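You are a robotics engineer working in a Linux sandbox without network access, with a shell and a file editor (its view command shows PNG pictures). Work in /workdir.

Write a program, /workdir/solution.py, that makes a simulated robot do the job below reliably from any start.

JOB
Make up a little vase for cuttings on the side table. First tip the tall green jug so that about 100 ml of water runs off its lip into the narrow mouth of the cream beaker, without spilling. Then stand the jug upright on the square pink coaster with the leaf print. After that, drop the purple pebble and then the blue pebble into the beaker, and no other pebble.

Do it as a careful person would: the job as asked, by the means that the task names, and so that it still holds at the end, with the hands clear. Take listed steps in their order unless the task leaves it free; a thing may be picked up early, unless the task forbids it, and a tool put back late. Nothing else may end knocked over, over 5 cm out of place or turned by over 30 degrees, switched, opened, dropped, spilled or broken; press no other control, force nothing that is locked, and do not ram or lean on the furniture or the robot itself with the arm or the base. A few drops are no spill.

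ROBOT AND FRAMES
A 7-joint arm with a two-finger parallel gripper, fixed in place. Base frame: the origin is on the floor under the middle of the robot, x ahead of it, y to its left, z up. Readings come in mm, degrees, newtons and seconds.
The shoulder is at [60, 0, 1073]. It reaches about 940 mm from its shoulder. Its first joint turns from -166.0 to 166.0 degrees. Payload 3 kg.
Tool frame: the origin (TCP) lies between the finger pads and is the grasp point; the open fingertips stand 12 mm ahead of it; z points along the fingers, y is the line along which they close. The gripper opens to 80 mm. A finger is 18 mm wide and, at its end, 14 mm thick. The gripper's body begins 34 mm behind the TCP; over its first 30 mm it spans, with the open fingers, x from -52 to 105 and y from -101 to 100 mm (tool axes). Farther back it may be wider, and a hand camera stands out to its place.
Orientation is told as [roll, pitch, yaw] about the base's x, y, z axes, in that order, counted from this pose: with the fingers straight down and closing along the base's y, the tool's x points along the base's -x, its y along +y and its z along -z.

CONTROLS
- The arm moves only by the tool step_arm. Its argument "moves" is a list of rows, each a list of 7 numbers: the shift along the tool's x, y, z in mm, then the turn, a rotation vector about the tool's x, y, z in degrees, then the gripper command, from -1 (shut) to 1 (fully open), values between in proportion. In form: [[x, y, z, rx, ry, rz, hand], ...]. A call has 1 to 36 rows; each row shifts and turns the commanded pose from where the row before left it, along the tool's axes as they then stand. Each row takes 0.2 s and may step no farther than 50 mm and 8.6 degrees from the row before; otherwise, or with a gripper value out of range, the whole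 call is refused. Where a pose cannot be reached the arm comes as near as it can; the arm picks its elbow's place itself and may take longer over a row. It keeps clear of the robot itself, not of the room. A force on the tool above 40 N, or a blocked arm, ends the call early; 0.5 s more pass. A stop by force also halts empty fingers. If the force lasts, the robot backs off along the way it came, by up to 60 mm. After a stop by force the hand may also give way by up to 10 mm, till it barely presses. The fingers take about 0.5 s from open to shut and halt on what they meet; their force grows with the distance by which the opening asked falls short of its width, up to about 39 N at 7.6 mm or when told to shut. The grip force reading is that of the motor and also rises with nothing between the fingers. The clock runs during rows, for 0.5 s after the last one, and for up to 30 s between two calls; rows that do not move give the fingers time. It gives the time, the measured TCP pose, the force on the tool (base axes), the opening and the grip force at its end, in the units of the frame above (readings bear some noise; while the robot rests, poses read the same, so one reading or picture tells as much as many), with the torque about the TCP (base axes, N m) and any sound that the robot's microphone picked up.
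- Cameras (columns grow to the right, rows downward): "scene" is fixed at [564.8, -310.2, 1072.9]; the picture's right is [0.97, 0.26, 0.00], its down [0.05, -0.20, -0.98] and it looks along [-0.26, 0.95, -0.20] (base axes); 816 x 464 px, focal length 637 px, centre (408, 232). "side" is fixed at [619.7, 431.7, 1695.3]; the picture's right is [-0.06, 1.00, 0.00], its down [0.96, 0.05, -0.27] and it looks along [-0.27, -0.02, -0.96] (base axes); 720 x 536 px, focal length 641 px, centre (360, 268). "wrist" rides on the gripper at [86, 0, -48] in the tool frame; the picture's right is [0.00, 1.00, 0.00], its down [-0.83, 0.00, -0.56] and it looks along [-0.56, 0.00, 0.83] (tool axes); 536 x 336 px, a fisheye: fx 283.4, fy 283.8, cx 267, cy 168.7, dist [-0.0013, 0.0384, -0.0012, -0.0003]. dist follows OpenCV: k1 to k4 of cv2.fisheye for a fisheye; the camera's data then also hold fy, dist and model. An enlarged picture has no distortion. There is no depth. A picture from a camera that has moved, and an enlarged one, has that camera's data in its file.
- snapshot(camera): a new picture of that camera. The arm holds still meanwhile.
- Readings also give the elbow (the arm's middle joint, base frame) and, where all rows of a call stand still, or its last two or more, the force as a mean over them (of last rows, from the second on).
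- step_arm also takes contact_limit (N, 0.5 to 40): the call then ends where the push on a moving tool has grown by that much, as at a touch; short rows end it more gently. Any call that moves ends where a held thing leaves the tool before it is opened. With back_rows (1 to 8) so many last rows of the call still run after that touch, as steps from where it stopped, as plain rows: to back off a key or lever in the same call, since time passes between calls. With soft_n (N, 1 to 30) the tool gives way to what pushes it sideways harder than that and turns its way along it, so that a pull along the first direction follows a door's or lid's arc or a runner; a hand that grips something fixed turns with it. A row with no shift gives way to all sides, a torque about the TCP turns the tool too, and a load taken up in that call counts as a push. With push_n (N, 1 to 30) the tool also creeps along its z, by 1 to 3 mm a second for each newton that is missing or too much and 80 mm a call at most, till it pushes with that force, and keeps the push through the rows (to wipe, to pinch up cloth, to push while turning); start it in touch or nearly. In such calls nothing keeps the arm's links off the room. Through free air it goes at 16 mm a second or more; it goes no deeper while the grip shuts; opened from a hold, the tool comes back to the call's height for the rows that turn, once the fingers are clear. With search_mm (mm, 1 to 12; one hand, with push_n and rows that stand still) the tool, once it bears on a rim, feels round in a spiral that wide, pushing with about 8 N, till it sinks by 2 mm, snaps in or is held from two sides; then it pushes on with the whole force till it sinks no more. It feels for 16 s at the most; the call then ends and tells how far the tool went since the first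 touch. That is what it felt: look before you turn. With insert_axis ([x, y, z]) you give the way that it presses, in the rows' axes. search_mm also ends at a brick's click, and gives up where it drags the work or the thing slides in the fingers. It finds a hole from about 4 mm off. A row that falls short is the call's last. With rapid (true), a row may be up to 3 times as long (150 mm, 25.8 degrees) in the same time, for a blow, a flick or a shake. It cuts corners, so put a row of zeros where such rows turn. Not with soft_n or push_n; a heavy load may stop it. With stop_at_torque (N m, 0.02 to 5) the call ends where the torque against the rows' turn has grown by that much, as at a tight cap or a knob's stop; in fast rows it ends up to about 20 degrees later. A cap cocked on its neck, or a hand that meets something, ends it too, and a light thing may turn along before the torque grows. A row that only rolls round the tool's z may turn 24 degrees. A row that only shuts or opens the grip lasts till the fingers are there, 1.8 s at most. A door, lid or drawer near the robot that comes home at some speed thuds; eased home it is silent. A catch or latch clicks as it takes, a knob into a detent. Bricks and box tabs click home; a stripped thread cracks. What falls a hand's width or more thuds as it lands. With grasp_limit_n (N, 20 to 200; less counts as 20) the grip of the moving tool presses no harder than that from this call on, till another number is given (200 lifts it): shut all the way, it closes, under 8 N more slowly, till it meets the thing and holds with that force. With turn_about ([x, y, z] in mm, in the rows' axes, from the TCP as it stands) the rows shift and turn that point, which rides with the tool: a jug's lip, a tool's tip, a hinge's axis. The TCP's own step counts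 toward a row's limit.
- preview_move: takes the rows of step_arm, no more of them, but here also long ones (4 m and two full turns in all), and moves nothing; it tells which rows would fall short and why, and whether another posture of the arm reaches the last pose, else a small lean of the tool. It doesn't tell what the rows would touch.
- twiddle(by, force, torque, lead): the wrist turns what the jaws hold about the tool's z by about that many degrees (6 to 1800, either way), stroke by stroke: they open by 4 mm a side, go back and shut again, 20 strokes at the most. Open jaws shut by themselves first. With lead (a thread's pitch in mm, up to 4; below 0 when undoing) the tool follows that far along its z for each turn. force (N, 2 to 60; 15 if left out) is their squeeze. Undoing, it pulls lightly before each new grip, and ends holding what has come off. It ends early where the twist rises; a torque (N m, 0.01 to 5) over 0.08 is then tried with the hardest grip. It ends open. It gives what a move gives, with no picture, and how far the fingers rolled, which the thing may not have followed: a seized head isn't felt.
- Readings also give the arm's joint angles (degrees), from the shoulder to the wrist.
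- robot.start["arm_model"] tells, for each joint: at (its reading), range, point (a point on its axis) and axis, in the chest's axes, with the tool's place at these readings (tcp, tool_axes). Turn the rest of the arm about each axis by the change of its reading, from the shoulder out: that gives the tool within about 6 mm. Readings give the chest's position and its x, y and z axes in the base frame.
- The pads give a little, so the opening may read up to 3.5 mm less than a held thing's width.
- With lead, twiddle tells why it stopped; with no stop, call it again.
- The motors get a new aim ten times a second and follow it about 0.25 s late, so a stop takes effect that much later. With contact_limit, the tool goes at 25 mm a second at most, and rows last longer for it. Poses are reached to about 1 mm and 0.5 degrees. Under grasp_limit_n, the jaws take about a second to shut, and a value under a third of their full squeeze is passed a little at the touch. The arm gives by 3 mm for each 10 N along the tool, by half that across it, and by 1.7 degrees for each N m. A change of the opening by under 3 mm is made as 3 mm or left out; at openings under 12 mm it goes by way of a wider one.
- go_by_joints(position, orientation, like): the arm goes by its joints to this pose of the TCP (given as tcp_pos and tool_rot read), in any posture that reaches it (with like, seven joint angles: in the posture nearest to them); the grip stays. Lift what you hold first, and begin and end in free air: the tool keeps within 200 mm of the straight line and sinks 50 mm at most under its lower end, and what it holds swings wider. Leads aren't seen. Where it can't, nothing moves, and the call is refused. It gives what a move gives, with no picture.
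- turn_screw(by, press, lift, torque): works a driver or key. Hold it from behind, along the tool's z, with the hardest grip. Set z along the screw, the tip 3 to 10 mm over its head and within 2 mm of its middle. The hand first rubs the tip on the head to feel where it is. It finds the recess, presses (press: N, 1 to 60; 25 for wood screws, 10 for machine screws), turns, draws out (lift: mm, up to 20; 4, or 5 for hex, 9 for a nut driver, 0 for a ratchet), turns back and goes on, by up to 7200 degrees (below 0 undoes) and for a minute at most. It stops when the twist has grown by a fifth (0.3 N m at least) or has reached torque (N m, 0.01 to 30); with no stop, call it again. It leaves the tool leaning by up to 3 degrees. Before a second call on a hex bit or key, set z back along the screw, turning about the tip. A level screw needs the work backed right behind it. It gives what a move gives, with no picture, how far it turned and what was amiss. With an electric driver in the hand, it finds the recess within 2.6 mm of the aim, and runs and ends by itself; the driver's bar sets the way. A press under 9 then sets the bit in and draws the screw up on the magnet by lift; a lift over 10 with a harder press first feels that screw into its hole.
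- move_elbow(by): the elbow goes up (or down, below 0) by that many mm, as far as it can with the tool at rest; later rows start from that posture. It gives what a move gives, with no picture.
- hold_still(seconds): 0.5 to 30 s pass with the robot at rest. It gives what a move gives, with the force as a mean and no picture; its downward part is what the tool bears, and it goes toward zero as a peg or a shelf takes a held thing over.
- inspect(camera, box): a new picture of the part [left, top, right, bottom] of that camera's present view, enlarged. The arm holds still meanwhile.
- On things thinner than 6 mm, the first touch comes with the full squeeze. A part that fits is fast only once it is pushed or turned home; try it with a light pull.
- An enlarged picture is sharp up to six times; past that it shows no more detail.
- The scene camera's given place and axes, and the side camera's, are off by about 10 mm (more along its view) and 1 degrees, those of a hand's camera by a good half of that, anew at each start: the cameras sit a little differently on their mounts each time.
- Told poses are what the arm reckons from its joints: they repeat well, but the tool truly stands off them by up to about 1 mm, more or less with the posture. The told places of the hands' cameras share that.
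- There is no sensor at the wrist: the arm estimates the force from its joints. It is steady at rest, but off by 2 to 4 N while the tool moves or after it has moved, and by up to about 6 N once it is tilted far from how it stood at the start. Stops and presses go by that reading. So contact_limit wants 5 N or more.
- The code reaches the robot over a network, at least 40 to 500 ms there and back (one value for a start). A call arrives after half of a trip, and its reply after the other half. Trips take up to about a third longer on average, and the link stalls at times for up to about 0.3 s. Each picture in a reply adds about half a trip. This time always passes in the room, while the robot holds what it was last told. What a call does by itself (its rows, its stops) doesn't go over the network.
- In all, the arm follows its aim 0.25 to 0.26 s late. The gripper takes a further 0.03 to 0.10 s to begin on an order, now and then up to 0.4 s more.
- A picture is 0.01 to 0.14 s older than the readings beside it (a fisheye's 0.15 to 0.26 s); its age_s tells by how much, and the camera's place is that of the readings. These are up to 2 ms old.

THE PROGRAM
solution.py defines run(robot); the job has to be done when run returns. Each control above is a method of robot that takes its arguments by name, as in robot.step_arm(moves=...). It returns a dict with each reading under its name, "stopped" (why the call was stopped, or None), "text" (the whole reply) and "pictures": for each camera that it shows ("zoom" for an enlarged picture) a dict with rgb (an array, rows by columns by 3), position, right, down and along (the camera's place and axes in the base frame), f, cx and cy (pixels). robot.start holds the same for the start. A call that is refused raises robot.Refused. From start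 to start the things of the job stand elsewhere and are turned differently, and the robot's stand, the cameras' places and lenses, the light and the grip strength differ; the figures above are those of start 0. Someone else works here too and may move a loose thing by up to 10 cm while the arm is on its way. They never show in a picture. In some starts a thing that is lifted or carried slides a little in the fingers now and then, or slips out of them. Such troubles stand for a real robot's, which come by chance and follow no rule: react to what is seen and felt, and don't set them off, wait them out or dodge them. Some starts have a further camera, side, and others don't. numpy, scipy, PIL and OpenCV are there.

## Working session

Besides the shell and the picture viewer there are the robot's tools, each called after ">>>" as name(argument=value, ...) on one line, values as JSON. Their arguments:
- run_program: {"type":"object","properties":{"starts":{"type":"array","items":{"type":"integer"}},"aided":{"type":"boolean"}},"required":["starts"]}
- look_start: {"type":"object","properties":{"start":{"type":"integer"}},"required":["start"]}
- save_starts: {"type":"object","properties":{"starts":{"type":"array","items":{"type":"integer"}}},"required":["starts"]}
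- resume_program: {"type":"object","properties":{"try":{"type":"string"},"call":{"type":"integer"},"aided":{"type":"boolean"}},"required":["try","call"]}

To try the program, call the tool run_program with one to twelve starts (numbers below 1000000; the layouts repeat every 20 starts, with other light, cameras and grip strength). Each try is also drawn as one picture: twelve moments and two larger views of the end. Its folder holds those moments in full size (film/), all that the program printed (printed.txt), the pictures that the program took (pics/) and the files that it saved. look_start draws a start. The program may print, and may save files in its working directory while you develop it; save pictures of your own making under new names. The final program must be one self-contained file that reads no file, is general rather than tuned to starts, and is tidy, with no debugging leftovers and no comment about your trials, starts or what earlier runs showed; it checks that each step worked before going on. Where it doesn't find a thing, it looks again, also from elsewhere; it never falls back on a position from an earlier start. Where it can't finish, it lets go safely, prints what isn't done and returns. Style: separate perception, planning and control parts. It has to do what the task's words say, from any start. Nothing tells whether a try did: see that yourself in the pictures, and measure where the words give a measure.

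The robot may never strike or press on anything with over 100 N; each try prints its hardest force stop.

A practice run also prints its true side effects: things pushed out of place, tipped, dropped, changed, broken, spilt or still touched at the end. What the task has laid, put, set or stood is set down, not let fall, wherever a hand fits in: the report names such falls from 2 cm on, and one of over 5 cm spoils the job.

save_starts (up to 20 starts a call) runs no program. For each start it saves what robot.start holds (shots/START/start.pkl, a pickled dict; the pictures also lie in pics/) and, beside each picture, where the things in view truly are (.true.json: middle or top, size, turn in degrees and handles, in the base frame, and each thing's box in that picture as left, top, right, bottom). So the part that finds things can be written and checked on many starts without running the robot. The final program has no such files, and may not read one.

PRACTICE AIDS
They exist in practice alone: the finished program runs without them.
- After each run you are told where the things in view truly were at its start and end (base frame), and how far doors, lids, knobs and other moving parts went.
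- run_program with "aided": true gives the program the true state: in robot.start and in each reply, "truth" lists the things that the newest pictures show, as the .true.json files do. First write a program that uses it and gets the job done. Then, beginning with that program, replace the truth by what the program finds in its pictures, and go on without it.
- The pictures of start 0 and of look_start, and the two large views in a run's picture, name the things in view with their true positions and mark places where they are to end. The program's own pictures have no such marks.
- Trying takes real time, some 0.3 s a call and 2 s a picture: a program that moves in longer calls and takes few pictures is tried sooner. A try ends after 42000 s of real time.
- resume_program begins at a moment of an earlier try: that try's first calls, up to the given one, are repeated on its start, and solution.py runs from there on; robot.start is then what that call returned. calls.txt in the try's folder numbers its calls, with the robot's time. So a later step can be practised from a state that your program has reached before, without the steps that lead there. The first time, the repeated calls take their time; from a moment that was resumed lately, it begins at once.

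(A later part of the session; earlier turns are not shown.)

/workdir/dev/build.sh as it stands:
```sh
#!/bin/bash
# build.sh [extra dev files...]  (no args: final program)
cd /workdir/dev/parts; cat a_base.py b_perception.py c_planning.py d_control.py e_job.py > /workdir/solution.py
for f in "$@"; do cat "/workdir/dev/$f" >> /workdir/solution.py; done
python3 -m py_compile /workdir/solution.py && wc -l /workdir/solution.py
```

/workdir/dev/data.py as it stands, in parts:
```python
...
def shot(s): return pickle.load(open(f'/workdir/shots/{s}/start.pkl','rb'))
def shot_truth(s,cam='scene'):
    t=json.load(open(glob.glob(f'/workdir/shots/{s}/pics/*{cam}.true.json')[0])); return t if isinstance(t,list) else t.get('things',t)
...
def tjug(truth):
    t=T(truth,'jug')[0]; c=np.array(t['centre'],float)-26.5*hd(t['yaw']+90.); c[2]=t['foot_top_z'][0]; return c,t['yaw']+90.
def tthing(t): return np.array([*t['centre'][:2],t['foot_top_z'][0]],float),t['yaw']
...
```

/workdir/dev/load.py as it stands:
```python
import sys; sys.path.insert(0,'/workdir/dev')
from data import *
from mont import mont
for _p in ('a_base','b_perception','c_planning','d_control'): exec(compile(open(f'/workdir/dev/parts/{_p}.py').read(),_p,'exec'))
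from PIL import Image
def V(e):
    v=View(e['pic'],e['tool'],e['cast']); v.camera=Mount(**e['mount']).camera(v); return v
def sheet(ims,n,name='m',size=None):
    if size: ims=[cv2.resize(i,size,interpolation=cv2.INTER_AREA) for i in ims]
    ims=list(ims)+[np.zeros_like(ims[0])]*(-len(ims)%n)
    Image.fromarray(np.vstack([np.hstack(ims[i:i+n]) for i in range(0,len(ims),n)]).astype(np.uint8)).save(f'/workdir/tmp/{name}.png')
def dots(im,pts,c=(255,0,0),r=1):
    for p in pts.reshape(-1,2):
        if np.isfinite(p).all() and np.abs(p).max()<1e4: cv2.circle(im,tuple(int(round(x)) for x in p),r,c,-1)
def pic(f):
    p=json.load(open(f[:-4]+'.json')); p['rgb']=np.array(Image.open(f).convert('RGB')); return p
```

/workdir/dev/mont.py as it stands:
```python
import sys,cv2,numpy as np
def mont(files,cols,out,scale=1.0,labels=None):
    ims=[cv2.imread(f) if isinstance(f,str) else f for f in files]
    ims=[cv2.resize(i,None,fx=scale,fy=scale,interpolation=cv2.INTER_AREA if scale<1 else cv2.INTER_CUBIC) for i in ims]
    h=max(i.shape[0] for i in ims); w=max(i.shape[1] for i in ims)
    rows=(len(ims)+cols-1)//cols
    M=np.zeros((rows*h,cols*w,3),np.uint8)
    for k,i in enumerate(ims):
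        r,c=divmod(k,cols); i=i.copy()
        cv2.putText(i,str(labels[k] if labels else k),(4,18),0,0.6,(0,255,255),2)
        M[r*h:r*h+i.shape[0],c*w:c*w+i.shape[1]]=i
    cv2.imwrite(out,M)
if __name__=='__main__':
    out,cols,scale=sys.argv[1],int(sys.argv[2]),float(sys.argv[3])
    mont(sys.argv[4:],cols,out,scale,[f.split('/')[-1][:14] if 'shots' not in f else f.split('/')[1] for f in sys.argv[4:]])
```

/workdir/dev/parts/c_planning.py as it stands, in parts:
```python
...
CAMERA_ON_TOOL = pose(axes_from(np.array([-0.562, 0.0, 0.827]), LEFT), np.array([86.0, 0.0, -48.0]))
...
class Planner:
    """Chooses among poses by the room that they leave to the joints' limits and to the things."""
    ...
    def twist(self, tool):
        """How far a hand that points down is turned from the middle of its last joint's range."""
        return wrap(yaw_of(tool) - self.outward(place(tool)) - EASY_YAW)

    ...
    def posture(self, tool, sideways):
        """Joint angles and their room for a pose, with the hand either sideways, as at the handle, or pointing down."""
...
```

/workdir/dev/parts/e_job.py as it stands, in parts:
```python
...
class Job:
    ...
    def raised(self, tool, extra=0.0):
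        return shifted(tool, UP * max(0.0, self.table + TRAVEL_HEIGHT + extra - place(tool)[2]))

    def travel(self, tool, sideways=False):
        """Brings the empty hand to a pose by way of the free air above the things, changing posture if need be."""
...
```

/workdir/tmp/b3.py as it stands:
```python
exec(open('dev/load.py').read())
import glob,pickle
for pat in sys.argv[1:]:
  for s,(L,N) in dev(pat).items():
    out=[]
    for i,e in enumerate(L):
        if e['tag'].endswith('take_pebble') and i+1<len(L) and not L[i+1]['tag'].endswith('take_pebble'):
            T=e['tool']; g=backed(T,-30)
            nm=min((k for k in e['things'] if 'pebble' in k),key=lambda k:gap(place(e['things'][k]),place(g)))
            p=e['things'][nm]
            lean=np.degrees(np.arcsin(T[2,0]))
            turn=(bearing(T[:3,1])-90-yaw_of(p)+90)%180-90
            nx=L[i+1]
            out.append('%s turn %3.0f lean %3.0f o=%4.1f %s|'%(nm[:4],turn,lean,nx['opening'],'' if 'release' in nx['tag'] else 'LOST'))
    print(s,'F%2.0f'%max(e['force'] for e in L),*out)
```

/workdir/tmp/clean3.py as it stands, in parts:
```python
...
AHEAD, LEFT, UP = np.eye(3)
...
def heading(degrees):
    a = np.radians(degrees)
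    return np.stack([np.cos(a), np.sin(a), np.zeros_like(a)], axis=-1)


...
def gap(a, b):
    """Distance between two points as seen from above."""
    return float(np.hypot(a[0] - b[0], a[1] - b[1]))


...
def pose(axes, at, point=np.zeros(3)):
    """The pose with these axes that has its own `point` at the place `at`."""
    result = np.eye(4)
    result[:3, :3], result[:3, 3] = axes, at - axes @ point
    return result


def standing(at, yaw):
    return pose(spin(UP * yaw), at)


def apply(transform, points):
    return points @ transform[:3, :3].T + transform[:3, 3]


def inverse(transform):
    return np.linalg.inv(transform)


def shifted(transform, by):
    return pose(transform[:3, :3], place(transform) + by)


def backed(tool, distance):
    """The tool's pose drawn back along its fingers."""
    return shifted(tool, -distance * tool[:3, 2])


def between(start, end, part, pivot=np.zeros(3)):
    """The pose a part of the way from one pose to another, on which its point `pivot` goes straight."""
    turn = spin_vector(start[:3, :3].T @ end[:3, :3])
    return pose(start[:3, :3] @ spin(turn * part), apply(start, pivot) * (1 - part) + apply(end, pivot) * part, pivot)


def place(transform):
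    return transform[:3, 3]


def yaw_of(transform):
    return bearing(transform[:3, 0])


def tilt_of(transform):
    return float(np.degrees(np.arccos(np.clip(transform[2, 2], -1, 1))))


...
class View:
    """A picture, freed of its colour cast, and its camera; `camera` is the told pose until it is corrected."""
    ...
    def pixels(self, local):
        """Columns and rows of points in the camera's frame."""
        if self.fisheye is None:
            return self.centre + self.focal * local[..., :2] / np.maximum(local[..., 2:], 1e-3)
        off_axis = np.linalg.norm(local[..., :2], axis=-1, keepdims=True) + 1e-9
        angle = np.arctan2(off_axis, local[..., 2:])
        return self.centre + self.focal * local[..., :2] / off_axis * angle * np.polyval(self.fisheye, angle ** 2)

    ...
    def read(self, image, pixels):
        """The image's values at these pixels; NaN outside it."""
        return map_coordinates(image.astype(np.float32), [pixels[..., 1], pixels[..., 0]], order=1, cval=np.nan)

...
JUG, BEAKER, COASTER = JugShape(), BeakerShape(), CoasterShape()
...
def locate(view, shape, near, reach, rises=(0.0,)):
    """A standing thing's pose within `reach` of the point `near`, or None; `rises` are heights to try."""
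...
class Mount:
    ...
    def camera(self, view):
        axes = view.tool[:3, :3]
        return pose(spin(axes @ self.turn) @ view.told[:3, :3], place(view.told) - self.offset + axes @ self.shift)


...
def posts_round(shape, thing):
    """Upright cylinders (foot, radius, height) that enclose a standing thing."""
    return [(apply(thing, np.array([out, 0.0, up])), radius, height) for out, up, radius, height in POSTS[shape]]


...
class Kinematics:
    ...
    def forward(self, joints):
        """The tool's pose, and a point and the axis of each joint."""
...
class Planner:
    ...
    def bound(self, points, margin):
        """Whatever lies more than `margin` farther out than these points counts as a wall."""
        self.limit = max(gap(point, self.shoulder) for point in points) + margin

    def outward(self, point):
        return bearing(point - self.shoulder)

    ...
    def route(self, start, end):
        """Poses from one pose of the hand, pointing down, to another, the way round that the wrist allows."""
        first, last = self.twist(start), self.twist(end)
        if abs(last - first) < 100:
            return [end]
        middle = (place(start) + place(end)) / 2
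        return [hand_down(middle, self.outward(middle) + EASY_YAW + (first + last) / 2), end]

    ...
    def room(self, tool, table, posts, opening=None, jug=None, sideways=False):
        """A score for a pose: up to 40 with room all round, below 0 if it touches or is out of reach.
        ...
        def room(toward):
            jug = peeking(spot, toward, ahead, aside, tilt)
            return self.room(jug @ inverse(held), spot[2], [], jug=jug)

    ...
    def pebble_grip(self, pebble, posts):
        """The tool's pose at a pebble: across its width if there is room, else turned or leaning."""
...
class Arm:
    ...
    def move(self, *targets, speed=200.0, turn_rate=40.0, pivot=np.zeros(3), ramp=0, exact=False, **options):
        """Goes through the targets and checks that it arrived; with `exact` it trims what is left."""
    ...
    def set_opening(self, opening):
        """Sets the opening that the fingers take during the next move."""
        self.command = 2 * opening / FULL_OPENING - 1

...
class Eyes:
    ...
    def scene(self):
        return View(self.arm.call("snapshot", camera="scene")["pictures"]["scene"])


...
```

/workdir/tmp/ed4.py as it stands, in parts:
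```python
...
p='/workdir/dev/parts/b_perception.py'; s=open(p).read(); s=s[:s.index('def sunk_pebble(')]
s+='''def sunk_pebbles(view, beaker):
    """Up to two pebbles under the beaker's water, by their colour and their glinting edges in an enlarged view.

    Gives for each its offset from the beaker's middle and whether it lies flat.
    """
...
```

View /workdir/runs/152_start1059/film.png

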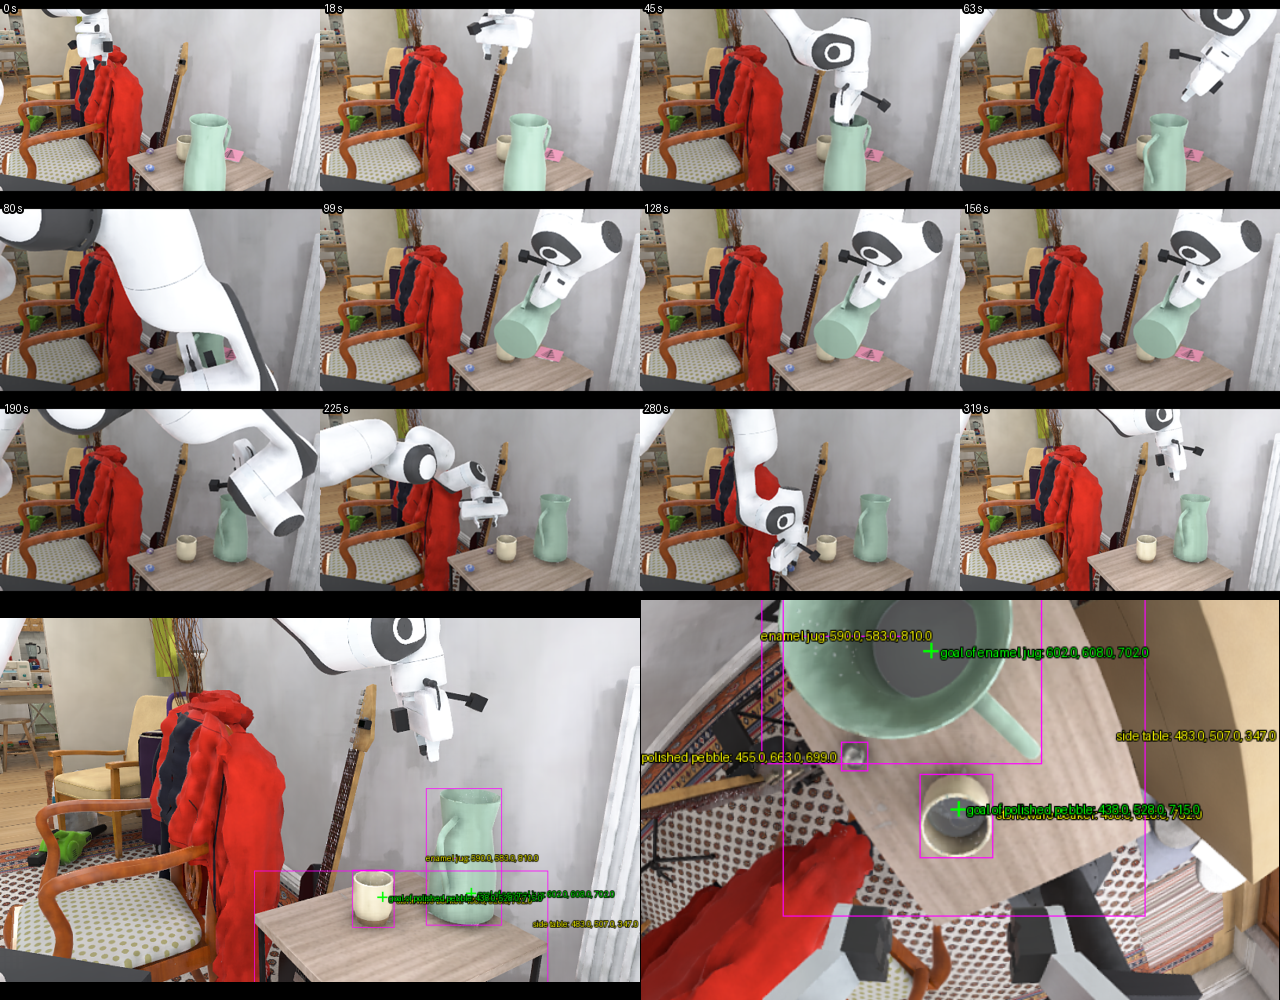

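```bash
cd /workdir && ls runs/152_start1059/pics | grep json | tail -28 | tr '\n' ' '; cat runs/152_start1059/pics/139_wrist.json; cat > tmp/b1.py <<'EOF'
exec(open('dev/load.py').read())
np.set_printoptions(precision=1,suppress=True,linewidth=200)
P=Planner(shot(1059))
ims=[]
for f in sorted(glob.glob('runs/152_start1059/pics/1[2-6]*_wrist.png')):
    v=View(pic(f)); tool=v.camera@inverse(CAMERA_ON_TOOL)
    print(f[-13:-10],place(tool),'twist',round(P.twist(tool)),'tilt',round(180-tilt_of(tool)),P.posture(tool,False))
    ims.append(v.rgb)
sheet(ims[:12],4,size=(402,252))
EOF
python3 tmp/b1.py; sed -n 294,352p dev/parts/c_planning.py
```

```text
135_wrist.json 141_wrist.json 151_wrist.json 155_wrist.json 158_wrist.json 162_wrist.json 167_wrist.json 174_wrist.json 180_wrist.json 183_wrist.json 186_wrist.json 194_wrist.json 197_wrist.json 202_wrist.json 203_zoom.json 206_wrist.json 209_wrist.json 212_wrist.json 220_wrist.json 223_wrist.json 228_wrist.json 229_zoom.json 232_wrist.json 233_zoom.json 237_wrist.json 238_zoom.json 241_wrist.json 242_zoom.json 122 [412.4 445.9 920.2] twist -89 tilt 56 (array([ 27. ,  22.4,  11.2, 119.2,  60.7,  63.9,   4.8]), 54.83660996090285)
127 [ 534.2  441.9 1017.5] twist -75 tilt 60 (array([ 19.4,  25.9,  11. , 100.7,  58.1,  73.8,   4.7]), 73.1471268635494)
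131 [ 673.2  368.1 1016.7] twist -79 tilt 59 (array([ 8.3, 35.7, 13.2, 86.3, 55.8, 71.1, 12.2]), 63.28809727964269)
135 [ 545.3  537.  1157.5] twist -75 tilt 91 (array([ 15.5,  25.4,  21.8,  97.2,  92.4,  71.3, -33.4]), 71.58482148635949)
141 [559.2 529.5 917.2] twist -75 tilt 106 (array([  6.1,  62.1,  32.8,  86. ,  84.1,  78.2, -69.3]), 36.86868805966076)
151 [ 469.2  482.7 1113. ] twist 101 tilt 51 (array([ 52.2,   0.3,  -6.2, 125.4, -71.4,  12.1, -89.7]), 45.11201680042452)
155 [256.8 517.2 981.3] twist 99 tilt 34 (array([ 74.8,   1.6,  -5.6, 137.3, -58.9,  23.1, -91.8]), 36.66244848371895)
158 [292.4 541.7 793.8] twist -66 tilt 0 (array([ 66.4,  32.7,   0.4, 117.7,  -0.3,  29.7,  21.3]), 56.302269887683366)
162 [293.  542.5 734.4] twist -66 tilt 0 (array([ 66.6,  41. ,   0.1, 114.8,  -0. ,  24.4,  21.1]), 57.38426373422273)
167 [323.  574.5 981.7] twist -65 tilt 34 (array([ 60.8,  43.5,   2.2,  65.3,   8.1, 103.8,  16.5]), 55.54667188142536)

    def peek_bearing(self, spot, held, ahead, aside, tilt):
        """The bearing toward which the jug is best held for a look past it at a spot."""
        def room(toward):
            jug = peeking(spot, toward, ahead, aside, tilt)
            return self.room(jug @ inverse(held), spot[2], [], jug=jug)

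        return best_of([(0.2 * abs(turn - 5), self.outward(spot) + turn) for turn in range(-15, 50, 10)], room, 30)[0]

    def handle_room(self, jug, posts):
        grip = jug @ handle_grip()
        return min(self.room(tool, place(jug)[2], posts, sideways=True) for tool in (grip, backed(grip, 35)))

    def best_handle(self, spot, posts, offsets, liked, keep_off=()):
        """The handle's bearing at which a jug on `spot` is best held, and its score.

        The handle is kept away from the points `keep_off`, where the hand has to get later.
        """
        def score(offset):
            jug = standing(spot, self.outward(spot) + offset)
            crowding = sum(max(0, 170 - gap(apply(jug, HANDLE_GRIP), point)) for point in keep_off)
            return self.handle_room(jug, posts) - 0.15 * abs(offset - liked) - 0.2 * crowding

        offset = max(offsets, key=score)
        return self.outward(spot) + offset, self.handle_room(standing(spot, self.outward(spot) + offset), posts)

    def jug_turn(self, jug, beaker, posts):
        """By how much to turn the jug where it stands before its handle can be taken."""
        offset = (yaw_of(jug) - self.outward(place(jug))) % 360
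        if 160 <= offset <= 245 and self.handle_room(jug, posts) > 15:
            return 0.0
        handle, score = self.best_handle(place(jug), posts, range(170, 250, 15), 205)
        if score < 0:
            raise Trouble("there is no room to take the jug's handle")
        turn = wrap(handle - yaw_of(jug))
        to_beaker = (bearing(place(beaker) - place(jug)) - yaw_of(jug)) * np.sign(turn) % 360
        if gap(place(jug), place(beaker)) < 135 and to_beaker < abs(turn) and abs(turn) > 70:
            turn -= 360 * np.sign(turn)
        return turn if abs(turn) > 5 else 0.0

    def pour_bearing(self, beaker, held):
        """The bearing toward which the jug is best tipped over the beaker."""
        def room(toward):
            jugs = pouring(beaker, toward, 76), pouring(beaker, toward, 97), peeking(place(beaker), toward, 45, 115, 74)
            return min(self.room(jug @ inverse(held), place(beaker)[2], [], jug=jug) for jug in jugs)

        outward = self.outward(place(beaker))
        toward, rating = best_of([(0.15 * abs(turn - 15), outward + turn) for turn in range(-5, 60, 10)], room, 40)
        if rating < -5:
            raise Trouble("the jug cannot be tipped over the beaker")
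        return toward

    def pebble_grip(self, pebble, posts):
        """The tool's pose at a pebble: across its width if there is room, else turned or leaning."""
        table, easy = place(pebble)[2], self.outward(place(pebble)) + EASY_YAW

        def gripping(turn, lean):
            axes = hand_down(UP, yaw_of(pebble) + turn)[:3, :3] @ spin(LEFT * lean)
            lowest = 12 * np.cos(np.radians(lean)) + 9 * abs(np.sin(np.radians(lean)))cat: runs/152_start1059/pics/139_wrist.json: No such file or directory
```

View /workdir/tmp/m.png

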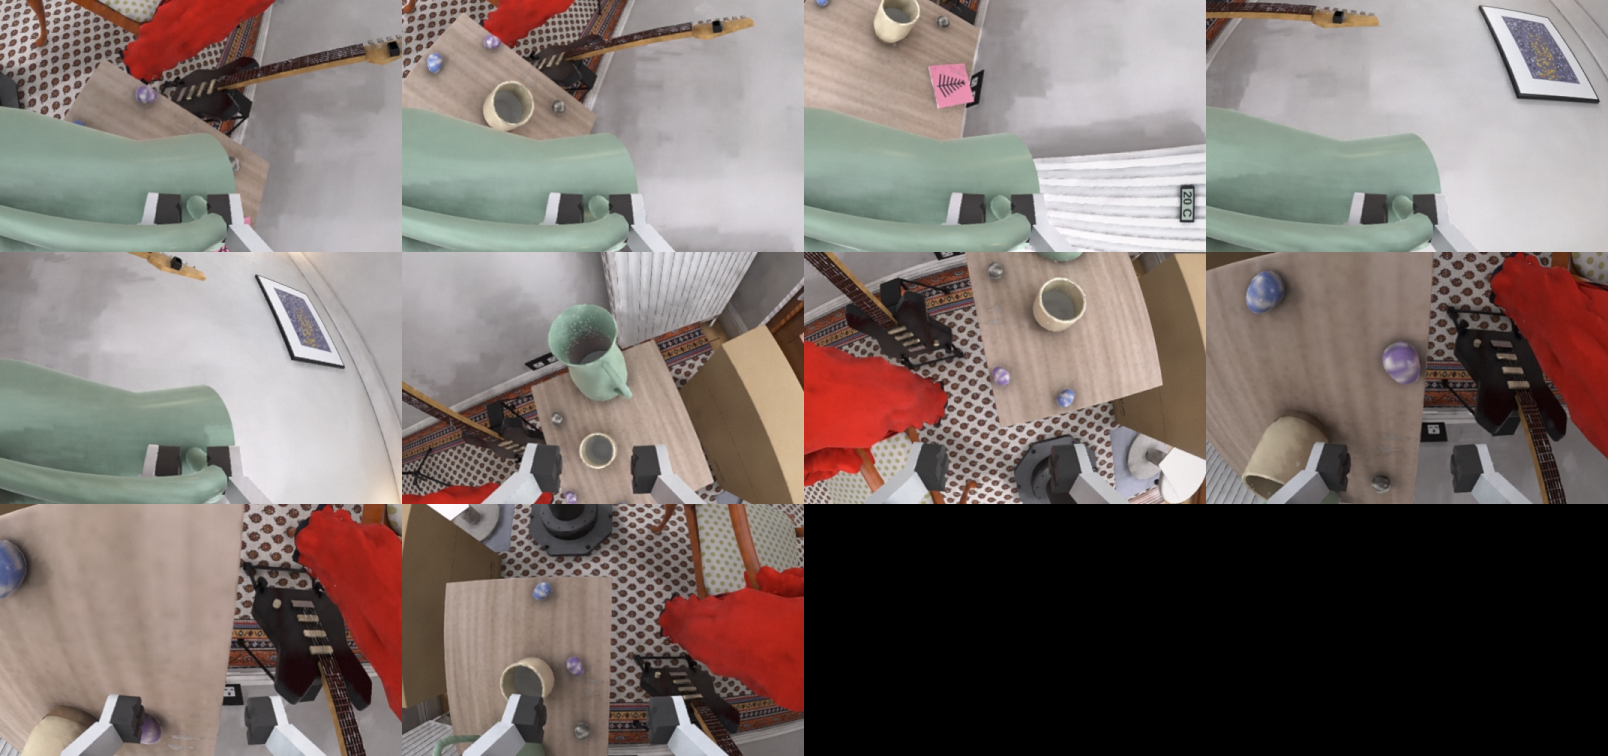

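```bash
cd /workdir && cat > tmp/b1.py <<'EOF'
exec(open('dev/load.py').read())
np.set_printoptions(precision=0,suppress=True,linewidth=200)
P=Planner(shot(1059)); print(P.arm.low,P.arm.high)
things={JUG:standing(np.array([602,608,695.]),153+90),BEAKER:standing(np.array([438,528,690.]),0),GREY:standing(np.array([455,663,690.]),0),BLUE:standing(np.array([324,424,690.]),0)}
P.bound([place(t) for t in things.values()],60)
posts=[p for s,t in things.items() for p in posts_round(s,t)]
def show(n,tool): print(n,place(tool),'twist',round(P.twist(tool)),'tilt',round(180-tilt_of(tool)),*P.posture(tool,False))
for n in (167,174,180,183,186):
    v=View(pic(f'runs/152_start1059/pics/{n}_wrist.png')); tool=v.camera@inverse(CAMERA_ON_TOOL)
    show(n,tool)
    if n<183:
        peb=locate(v,PURPLE,np.array([320,570,690.]),150); g=P.pebble_grip(peb,posts); print('  pebble',place(peb),yaw_of(peb)); show('  grip',g)
        end=shifted(backed(g,90),UP*(980-place(backed(g,90))[2]))
        for t in P.route(tool,end): show('  route',t)
EOF
python3 tmp/b1.py; ls runs/152_start1059/pics | tr '\n' ' ' | cut -c1-300; ls -d runs/*/dev.pkl | tail -30 | tr '\n' ' '
```

```text
[-164.  -99. -164.    6. -164.  -33. -209.] [164.  99. 164. 174. 164. 179. 119.]
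167 [323. 575. 982.] twist -65 tilt 34 [ 61.  43.   2.  65.   8. 104.  17.] 55.54667188142536
  pebble [371. 555. 690.] 75.0497673761475
  grip [370. 559. 707.] twist 14 tilt 45 [ 74.  68.  -6.  68. -28.  78. -36.] 31.380144387185837
  route [338. 614. 980.] twist 9 tilt 45 [ 78.  53.  -5.  54. -28. 106. -46.] 46.36648097018123
174 [356. 603. 982.] twist 3 tilt 34 [ 72.  46.  -3.  63. -21.  97. -40.] 53.22484554351278
  pebble [378. 558. 690.] 76.57867674551896
  grip [376. 561. 707.] twist 16 tilt 45 [ 74.  68.  -6.  67. -28.  78. -37.] 30.96188116848893
  route [343. 615. 980.] twist 11 tilt 45 [ 78.  53.  -5.  54. -29. 105. -47.] 46.463565144802594
180 [353. 602. 981.] twist 8 tilt 34 [ 73.  44.  -3.  67. -22.  94. -43.] 55.456016414221025
  pebble [378. 558. 690.] 86.5628733392051
  grip [376. 561. 707.] twist 26 tilt 45 [ 76.  64.  -8.  76. -33.  69. -40.] 34.923996991571244
  route [334. 609. 980.] twist 21 tilt 45 [ 79.  43.  -4.  71. -33.  94. -50.] 55.59261797697885
183 [328. 611. 771.] twist 20 tilt 45 [ 80.  62.  -6.  68. -31.  80. -42.] 36.59276397421572
186 [355. 580. 728.] twist 24 tilt 45 [ 78.  63.  -7.  74. -32.  73. -41.] 35.76367924103819
000_scene.json 000_scene.png 000_side.json 000_side.png 000_wrist.json 000_wrist.png 005_wrist.json 005_wrist.png 008_wrist.json 008_wrist.png 012_wrist.json 012_wrist.png 016_wrist.json 016_wrist.png 019_wrist.json 019_wrist.png 023_wrist.json 023_wrist.png 026_wrist.json 026_wrist.png 030_wrist.js
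runs/112_start614/dev.pkl runs/113_start614/dev.pkl runs/114_start614/dev.pkl runs/115_start614/dev.pkl runs/116_start614/dev.pkl runs/117_start614/dev.pkl runs/118_start614/dev.pkl runs/119_start614/dev.pkl runs/120_start614/dev.pkl runs/121_start614/dev.pkl runs/122_start614/dev.pkl runs/123_start614/dev.pkl runs/124_start614/dev.pkl runs/125_start614/dev.pkl runs/126_start614/dev.pkl runs/127_start614/dev.pkl runs/128_start614/dev.pkl runs/129_start614/dev.pkl runs/130_start614/dev.pkl runs/131_start614/dev.pkl runs/132_start614/dev.pkl runs/133_start614/dev.pkl runs/134_start614/dev.pkl runs/135_start614/dev.pkl runs/136_start614/dev.pkl runs/137_start614/dev.pkl runs/138_start614/dev.pkl runs/139_start614/dev.pkl runs/140_start614/dev.pkl runs/141_start614/dev.pkl 
```

```bash
cd /workdir && python3 - <<'EOF'
exec(open('dev/load.py').read())
T={n:(View(pic(f'runs/152_start1059/pics/{n}_wrist.png')).camera@inverse(CAMERA_ON_TOOL)).round(6).tolist() for n in (151,155,158,162,167)}
open('dev/exp7.py','w').write('''

_T = %r
def run(robot):
    job = Job(robot); arm = job.arm; job.table = 690.
    T = {k: pose(Rotation.from_matrix(np.array(v)[:3, :3]).as_matrix(), np.array(v)[:3, 3]) for k, v in _T.items()}
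    def show(n): print(n, place(arm.tool).round(), np.round(arm.readings['joint angles']), np.round(arm.readings['elbow']), job.planner.arm.forward(job.planner.posture(arm.tool, False)[0])[1][3].round())
    things={JUG:standing(np.array([602,608,695.]),153+90),BEAKER:standing(np.array([438,528,690.]),0),GREY:standing(np.array([455,663,690.]),0),BLUE:standing(np.array([324,424,690.]),0)}
    job.things = things
    job.planner.bound([place(t) for t in things.values()],60)
    arm.set_opening(50)
    job.sideways = True
    job.travel(T[151]); show(151)
    job.travel(T[155]); show(155)
    job.travel(T[158]); show(158)
    job.travel(T[167]); show(167)
    grip = job.planner.pebble_grip(standing(np.array([378,558,690.]),76), job.posts())
    tool = backed(grip, 90)
    try:
        arm.move(job.raised(tool)); show('raised')
        for part in (0.25, 0.5, 0.75, 1.0):
            arm.move(between(job.raised(tool), tool, part), speed=60); show(part)
            job.eyes.scene()
    except Trouble as t:
        print(t); show('stop')
    arm.move(job.raised(arm.tool))
'''%T)
EOF
dev/build.sh exp7.py
```

```text
1730 /workdir/solution.py
```

>>> run_program(starts=[1059], aided=true)

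```text
start 1059: the program ran to its end; ended at 36 s after 16 calls; force stops 0; side effects: none; picture: runs/153_start1059/film.png
truly, at the start (base frame, mm): enamel jug middle [532.0, 382.0, 805.0], turned -38.0 degrees; stoneware beaker middle [438.0, 528.0, 732.0], turned -150.0 degrees; printed coaster middle [602.0, 608.0, 692.0], turned -16.0 degrees; polished pebble middle [293.0, 544.0, 699.0], turned -109.0 degrees; polished pebble middle [324.0, 424.0, 699.0], turned 173.0 degrees
truly, at the end (base frame, mm): enamel jug middle [532.0, 382.0, 805.0], turned -38.0 degrees; stoneware beaker middle [438.0, 528.0, 732.0], turned -150.0 degrees; printed coaster middle [602.0, 608.0, 692.0], turned -16.0 degrees; polished pebble middle [293.0, 544.0, 699.0], turned -109.0 degrees; polished pebble middle [324.0, 424.0, 699.0], turned 173.0 degrees; polished pebble middle [455.0, 663.0, 699.0], turned -135.0 degrees; side table middle [483.0, 507.0, 347.0], turned -135.0 degrees
151 [ 469.  483. 1112.] [ 53.   0.  -7. 126. -71.  12. -90.] [ 118.   61. 1388.] [ 119.   61. 1389.]
155 [256. 517. 981.] [ 63.   2.   6. 137. -60.  23. -92.] [  93.   85. 1387.] [  92.   86. 1387.]
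158 [293. 542. 794.] [ 69.  33.  -2. 118.   2.  30.  20.] [ 150.  223. 1294.] [ 156.  220. 1294.]
167 [324. 574. 982.] [ 63.  43.  -1.  66.  10. 104.  15.] [ 188.  245. 1246.] [ 193.  243. 1247.]
raised [312. 574. 980.] [ 71.  22.   7. 107. -54.  66. -59.] [ 114.  187. 1335.] [  94.  191. 1336.]
0.25 [313. 574. 928.] [ 73.  26.   4. 108. -56.  62. -54.] [ 118.  206. 1319.] [  95.  212. 1319.]
0.5 [313. 575. 875.] [ 73.  32.   3. 107. -59.  59. -50.] [ 124.  229. 1297.] [  94.  236. 1297.]
0.75 [313. 574. 824.] [ 73.  38.   3. 105. -61.  56. -46.] [ 131.  249. 1272.] [  92.  258. 1270.]
1.0 [313. 575. 771.] [ 74.  44.   2. 102. -63.  54. -42.] [ 137.  270. 1240.] [  89.  281. 1238.]
```

```bash
cd /workdir && cp tmp/clean3.py solution.py && python3 - <<'EOF'
exec(open('tmp/b1.py').read().split('for n in (167')[0])
v=View(pic('runs/152_start1059/pics/167_wrist.png')); peb=locate(v,PURPLE,np.array([320,570,690.]),150); g=P.pebble_grip(peb,posts)
s=open('dev/exp7.py').read()
s=s.replace("grip = job.planner.pebble_grip(standing(np.array([378,558,690.]),76), job.posts())","grip = np.array(%r)"%g.tolist())
open('dev/exp7.py','w').write(s)
EOF
dev/build.sh exp7.py
```

```text
[-164.  -99. -164.    6. -164.  -33. -209.] [164.  99. 164. 174. 164. 179. 119.]
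1730 /workdir/solution.py
```

>>> run_program(starts=[1059], aided=true)

```text
start 1059: the program ran to its end; ended at 34 s after 16 calls; force stops 0; side effects: none; picture: runs/154_start1059/film.png
truly, at the start (base frame, mm): enamel jug middle [532.0, 382.0, 805.0], turned -38.0 degrees; stoneware beaker middle [438.0, 528.0, 732.0], turned -150.0 degrees; printed coaster middle [602.0, 608.0, 692.0], turned -16.0 degrees; polished pebble middle [293.0, 544.0, 699.0], turned -109.0 degrees; polished pebble middle [324.0, 424.0, 699.0], turned 173.0 degrees
truly, at the end (base frame, mm): enamel jug middle [532.0, 382.0, 805.0], turned -38.0 degrees; stoneware beaker middle [438.0, 528.0, 732.0], turned -150.0 degrees; printed coaster middle [602.0, 608.0, 692.0], turned -16.0 degrees; polished pebble middle [293.0, 544.0, 699.0], turned -109.0 degrees; polished pebble middle [324.0, 424.0, 699.0], turned 173.0 degrees; polished pebble middle [455.0, 663.0, 699.0], turned -135.0 degrees; side table middle [483.0, 507.0, 347.0], turned -135.0 degrees
truly, parts that move: clip tuner button slides from 0 (shut) to 3 (open) mm: -0 at the start, -0 to -0 on the way, -0 at the end
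151 [ 470.  482. 1113.] [ 53.   0.  -7. 126. -71.  12. -91.] [ 118.   61. 1389.] [ 118.   61. 1389.]
155 [257. 518. 980.] [ 63.   2.   6. 137. -60.  24. -91.] [  94.   86. 1386.] [  92.   87. 1386.]
158 [292. 543. 795.] [ 69.  33.  -2. 117.   2.  30.  19.] [ 149.  223. 1294.] [ 156.  221. 1294.]
167 [324. 574. 981.] [ 63.  43.  -2.  66.  10. 104.  15.] [ 187.  245. 1247.] [ 193.  243. 1247.]
raised [338. 614. 980.] [ 77.  53.  -2.  53. -30. 107. -46.] [ 133.  293. 1198.] [ 129.  294. 1198.]
0.25 [338. 614. 928.] [ 76.  55.  -1.  57. -30. 101. -42.] [ 136.  296. 1188.] [ 132.  297. 1188.]
0.5 [337. 613. 875.] [ 76.  59.  -1.  57. -29.  98. -40.] [ 140.  303. 1165.] [ 135.  304. 1165.]
0.75 [338. 614. 824.] [ 75.  65.  -1.  54. -30.  95. -39.] [ 142.  310. 1134.] [ 136.  312. 1134.]
1.0 [339. 612. 772.] [ 75.  70.  -1.  52. -30.  92. -38.] [ 145.  314. 1102.] [ 139.  316. 1102.]
```

```bash
cd /workdir && cp tmp/clean3.py solution.py; cat dev/data.py | head -40; cat > tmp/b2.py <<'EOF'
exec(open('dev/load.py').read())
import re
print([t for s in range(20) for t in shot_truth(s) if 'table' in t['name']][:1])
tabs={1059:(483,507),704:(467,424),1002:(523,467),1116:(597,413),1072:(601,559),1100:(489,517),1088:(621,508),1065:(437,324)}
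g=np.stack(np.meshgrid(np.arange(-500,400,15.),np.arange(150,900,15.),np.arange(500,1400,15.),indexing='ij'),-1)
seen=np.zeros(g.shape[:3]); red=seen.copy()
for s,c in tabs.items():
    T=standing(np.r_[c,0.],45); w=apply(T,g)
    fs=sorted(glob.glob(f'runs/152_start{s}/pics/*_wrist.png')); fs=fs[:9]+fs[-14:]+glob.glob(f'runs/152_start{s}/pics/000_s*.png')
    for f in fs:
        v=View(pic(f)); loc=apply(inverse(v.camera),w)
        m=((v.redness>0.8)).astype(np.uint8); m=cv2.morphologyEx(m,cv2.MORPH_CLOSE,np.ones((31,31)))
        a=v.read(m,v.pixels(loc)); ok=np.isfinite(a)&(loc[...,2]>50)
        k=4 if 'scene' in f else 1
        seen+=ok*k; red+=np.nan_to_num(a)*ok*k
occ=(seen>12)&(red/np.maximum(seen,1)>0.72)
np.save('tmp/coat.npy',g[occ]); p=g[occ]
for z in range(600,1300,60):
    q=p[(p[:,2]>=z)&(p[:,2]<z+60)]
    if len(q): print(z,len(q),'x',q[:,0].min(),q[:,0].max(),'ymin',q[:,1].min(),'at x',q[q[:,1]==q[:,1].min(),0].mean())
EOF
time python3 tmp/b2.py
```

```text
import pickle,glob,json,numpy as np
def logs(pat='02[23]_start*'):
    out={}
    for d in sorted(sum([glob.glob('/workdir/runs/'+p) for p in pat.split(',')],[]),key=lambda d:int(d.split('start')[1])):
        try: out[int(d.split('start')[1])]={e['tag']:e for e in pickle.load(open(d+'/log.pkl','rb'))}
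        except FileNotFoundError: pass
    return out
def shot(s): return pickle.load(open(f'/workdir/shots/{s}/start.pkl','rb'))
def shot_truth(s,cam='scene'):
    t=json.load(open(glob.glob(f'/workdir/shots/{s}/pics/*{cam}.true.json')[0])); return t if isinstance(t,list) else t.get('things',t)
def T(truth,name): return [t for t in truth if name in t['name']]
def hd(a): return np.array([np.cos(np.radians(a)),np.sin(np.radians(a)),0.])
def tjug(truth):
    t=T(truth,'jug')[0]; c=np.array(t['centre'],float)-26.5*hd(t['yaw']+90.); c[2]=t['foot_top_z'][0]; return c,t['yaw']+90.
def tthing(t): return np.array([*t['centre'][:2],t['foot_top_z'][0]],float),t['yaw']
np.set_printoptions(precision=1,suppress=True,linewidth=200)
def dev(pat):
    out={}
    for d in sorted(sum([glob.glob('/workdir/runs/'+p) for p in pat.split(',')],[]),key=lambda d:int(d.split('start')[1])):
        try: out[int(d.split('start')[1])]=pickle.load(open(d+'/dev.pkl','rb'))
        except FileNotFoundError: pass
    return out
[]
600 659 x -245.0 25.0 ymin 570.0 at x -170.0
660 1286 x -260.0 55.0 ymin 480.0 at x -155.0
720 1655 x -275.0 55.0 ymin 465.0 at x -160.0
780 1706 x -290.0 55.0 ymin 420.0 at x -140.0
840 1037 x -290.0 40.0 ymin 480.0 at x -160.0
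900 483 x -275.0 -50.0 ymin 495.0 at x -105.0
960 334 x -260.0 -5.0 ymin 540.0 at x -165.0
1020 39 x -125.0 -65.0 ymin 735.0 at x -110.0
real	0m5.165s
user	0m5.037s
sys	0m0.179s
```

```bash
cd /workdir && python3 - <<'EOF'
exec(open('dev/load.py').read())
for t in shot_truth(1059): print({k:v for k,v in t.items() if k not in('box',)})
EOF
sed -n 1,25p dev/plantest.py; nproc
```

```text
{'name': 'enamel jug', 'centre': [532.0, 382.0, 805.0], 'size': [130.0, 183.0, 230.0], 'yaw': -38.0, 'tilt': 0, 'foot_top_z': [690.0, 920.0]}
{'name': 'stoneware beaker', 'centre': [438.0, 528.0, 732.0], 'size': [76.0, 72.0, 85.0], 'yaw': -150.0, 'tilt': 0, 'foot_top_z': [690.0, 775.0]}
{'name': 'printed coaster', 'centre': [602.0, 608.0, 692.0], 'size': [95.0, 95.0, 5.0], 'yaw': -16.0, 'tilt': 0, 'foot_top_z': [690.0, 695.0]}
{'name': 'polished pebble', 'centre': [293.0, 544.0, 699.0], 'size': [36.0, 27.0, 19.0], 'yaw': -109.0, 'tilt': 0, 'foot_top_z': [690.0, 709.0]}
{'name': 'polished pebble', 'centre': [324.0, 424.0, 699.0], 'size': [36.0, 27.0, 19.0], 'yaw': 173.0, 'tilt': 0, 'foot_top_z': [690.0, 709.0]}
import sys,time,pickle,json,numpy as np
sys.path.insert(0,'/workdir')
from solution import *
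for s in range(20):
    st=pickle.load(open('/workdir/shots/%d/start.pkl'%s,'rb'))
    rep={'truth':sum([json.load(open('/workdir/shots/%d/pics/000_%s.true.json'%(s,c)))['things'] for c in ('side','scene')],[])}
    pl=Planner(st); t=time.time()
    jug=true_jug(T(rep,'jug')[0]); bk=true_thing(T(rep,'beaker')[0]); co=true_thing(T(rep,'coaster')[0]); pb=[true_thing(t) for t in T(rep,'pebble')[:2]]
    posts=[(place(bk),38,85)]+[(place(p),18,19) for p in pb]
    turn=pl.jug_turn(jug,bk,posts); j2=standing(place(jug),yaw_of(jug)+turn)
    held=inverse(handle_grip()); az=pl.pour_bearing(bk,held)
    C=place(co)+UP*5; hp,sc=pl.best_handle(C,posts,range(150,245,15),185,[place(p) for p in pb])
    m=[round(pl.posture(j@handle_grip())[1]) for j in lift_off(j2)+[pouring(bk,az,97,5),peeking(place(bk),az,45,105,74),peeking(place(co),pl.outward(C)+5,-60,200,70)]+set_down(C,hp)[:2]]
    J=standing(C,hp); jp=jug_posts(J); o=[]
    for k in (0,1):
        g=pl.pebble_grip(pb[k],jp+[(place(bk),38,85),(place(pb[1-k]),17,19)]); d=pl.pebble_drop(bk,g,jp)
        o+=[round(180-tilt_of(g)),round(wrap(yaw_of(g)-yaw_of(pb[k]))),round(pl.room(g,640,jp+[(place(bk),38,85)],48)),round(pl.room(d,690,jp))]
    print(s,'turn',round(turn),round(pl.handle_room(j2,posts)),'az',round(az-pl.outward(place(bk))),'hp',round(hp-pl.outward(C)),round(sc),m,o,round(time.time()-t,1))

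2
```

```bash
cd /workdir && cat > tmp/b3.py <<'EOF'
exec(open('dev/load.py').read())
import sys,pickle
TABS={19:(483,507,45),4:(467,424,45),2:(523,467,45),16:(597,413,45),12:(601,559,45),0:(489,517,45),8:(621,508,45),5:(437,324,45),3:(750,85,0),10:(471,358,45),17:(509,467,45),9:(570,386,45),11:(479,507,45),14:(505,556,45)}
def layout(l):
    ts=[]
    for s in [l]+list(range(1000+l,1119,20)):
        for f in glob.glob(f'shots/{s}/pics/*.true.json'):
            t=json.load(open(f)); 
            for x in (t if isinstance(t,list) else t['things']):
                if not any(x['name']==y['name'] and gap(x['centre'],y['centre'])<10 for y in ts): ts.append(x)
    T0=standing(np.array([*TABS[l][:2],690.]),TABS[l][2])
    grey=apply(T0,np.array([90,130,0.]))
    peb=[standing(*tthing(t)) for t in T(ts,'pebble') if gap(t['centre'],grey)>15]
    return T0,standing(*tthing(T(ts,'beaker')[0])),standing(*tthing(T(ts,'coaster')[0])),peb,standing(grey,45)
def cases(n,seed=0):
    rng=np.random.default_rng(seed)
    for l in TABS:
        T0,B,C,peb,G=layout(l); P=Planner(shot(l)); P.bound([place(B),place(C)],60)
        J=standing(place(C)+UP*5,P.outward(place(C))+195)
        mid=np.mean([place(x) for x in (B,C,G,*peb)]+[tjug(shot_truth(l))[0]],axis=0)
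        for k in range(n+2):
            i=k%2; posts=posts_round(JUG,J)+posts_round(BEAKER,B)+posts_round(GREY,G)+posts_round(GREY,peb[1-i])
            p=peb[i]
            while k>1:
                p=standing(place(peb[i])+heading(rng.uniform(0,360))*rng.uniform(30,100),rng.uniform(0,180))
                if np.abs(apply(inverse(T0),place(p))[:2]).max()<165 and min(gap(place(p),f)-r for f,r,h in posts if f[2]<700)>26: break
            yield l,k,P,T0,p,posts,mid,B
def reach(P,T0,tool):
    _,pts,_=P.arm.forward(P.posture(tool,False)[0])
    c=apply(inverse(T0),np.vstack([apply(tool,np.array([0,0,-215.])),np.linspace(pts[5],pts[3],4)]))
    return c
if __name__=='__main__':
    out=[]
    for l,k,P,T0,p,posts,mid,B in cases(14):
        g=P.pebble_grip(p,posts); c=reach(P,T0,backed(g,90)); c2=reach(P,T0,shifted(backed(g,30),UP*60))
        out.append([l,k,gap(place(p),place(B)),180-tilt_of(g),P.room(g,690,posts,50),c[:,1].max(),c2[:,1].max(),c[:,1].min(),*c[1]])
    out=np.array(out); np.set_printoptions(precision=0)
    print(out[out[:,1]<2]); o=out[out[:,1]>1]; print(len(o)); print(o[np.argsort(-o[:,5])[:16]]); print(o[np.argsort(o[:,7])[:4]])
EOF
time python3 tmp/b3.py
```

```text
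[[  19.    0.  146.    0.   22.  161.  161.   28. -190.  127.  312.]
 [  19.    1.  154.    0.   40.   54.   54.  -18. -256.   32.  312.]
 [   4.    0.   94.   16.   22.   20.   28.  -33. -191.   20.  299.]
 [   4.    1.  201.    0.   40.   98.   98.   30. -272.   74.  312.]
 [   2.    0.  103.   16.   28.   40.   46.  -21. -272.   40.  296.]
 [   2.    1.  103.   16.   24.  192.  177.  155. -245.  158.  300.]
 [  16.    0.  111.    0.   14.   63.   63.   23.  -98.   33.  311.]
 [  16.    1.  132.    0.   31.  151.  151.  112. -261.  139.  311.]
 [  12.    0.  136.   16.   20.  121.  122.   10. -148.   88.  279.]
 [  12.    1.  142.    0.   29.   25.   25.    3. -128.   21.  312.]
 [   0.    0.  125.    0.   33.   37.   37.  -23. -259.   20.  312.]
 [   0.    1.  135.    0.   21.  119.  119.    9. -251.   88.  312.]
 [   8.    0.  121.    0.   12.   26.   26.   10. -140.   13.  311.]
 [   8.    1.  143.    0.   29.   29.   29.   21. -261.   22.  311.]
 [   5.    0.   86.   16.   10.   33.   41.  -27. -109.   33.  302.]
 [   5.    1.  161.    0.   19.   86.   86.   55. -229.   73.  311.]
 [   3.    0.  141.    0.   26.   10.   10.  -45. -188.   -4.  312.]
 [   3.    1.  105.    0.   20.  135.  135.    5. -192.  104.  312.]
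 [  10.    0.  170.    0.   40.  -20.  -20. -112. -266.  -78.  312.]
 [  10.    1.  121.   16.   26.  218.  203.   96. -218.  158.  323.]
 [  17.    0.  118.    0.   25.   59.   59.   16. -203.   47.  311.]
 [  17.    1.  108.    0.   11.   40.   40.    7. -149.   31.  311.]
 [   9.    0.  166.    0.   40.   59.   59.   16. -166.   28.  312.]
 [   9.    1.  150.    0.   40.  138.  138.  110. -223.  130.  312.]
 [  11.    0.   98.    0.    4.   52.   52.  -48.  -34.   27.  312.]
 [  11.    1.  124.    0.   36.   69.   69.  -12. -255.   45.  312.]
 [  14.    0.  163.    0.   40.   22.   22.  -37. -263.    6.  312.]
 [  14.    1.  131.   16.   27.  231.  215.   47. -157.  182.  321.]]
196
[[  11.    8.   83.   45.   17.  347.  304.  114.  -59.  300.  267.]
 [  10.   11.   72.   45.   13.  329.  287.  169. -168.  262.  284.]
 [  10.    9.  123.   32.   27.  324.  292.  153. -117.  264.  311.]
 [  19.    6.  114.   32.   24.  316.  286.   99.  -49.  272.  307.]
 [  10.   15.   69.   45.   12.  316.  276.  162.  -76.  268.  284.]
 [   0.    9.   68.   45.   10.  315.  274.  112. -191.  251.  275.]
 [  10.    5.  111.   32.   21.  309.  278.  144. -148.  247.  312.]
 [   2.    9.   69.   45.   12.  309.  269.  152. -205.  239.  275.]
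 [   2.    7.   82.   45.   21.  286.  259.  177. -219.  208.  275.]
 [   0.   13.   85.   32.   15.  279.  248.   83. -148.  224.  306.]
 [   0.   11.   72.   45.   14.  266.  236.  117. -251.  188.  275.]
 [  12.    8.   75.   16.   -3.  239.  225.   89.  -98.  209.  319.]
 [  19.   11.   70.   45.   12.  234.  213.   33. -309.   33.  235.]
 [  19.    4.   68.   45.   12.  233.  203.  111. -232.  156.  276.]
 [   4.   10.   68.   45.   13.  228.  203.  147. -201.  162.  284.]
 [   5.    9.   97.   16.   20.  217.  203.  166. -198.  166.  303.]]
[[  10.    8.  199.    0.   40.  -40.  -40. -158. -180. -123.  312.]
 [  10.   12.  195.    0.   40.  -43.  -43. -154. -211. -120.  312.]
 [   8.   10.  211.   16.   24.  -49.  -44. -144. -194. -100.  296.]
 [  10.   14.  177.    0.   40.  -29.  -29. -134. -223.  -99.  312.]]
real	1m41.870s
user	1m41.904s
sys	0m0.071s
```

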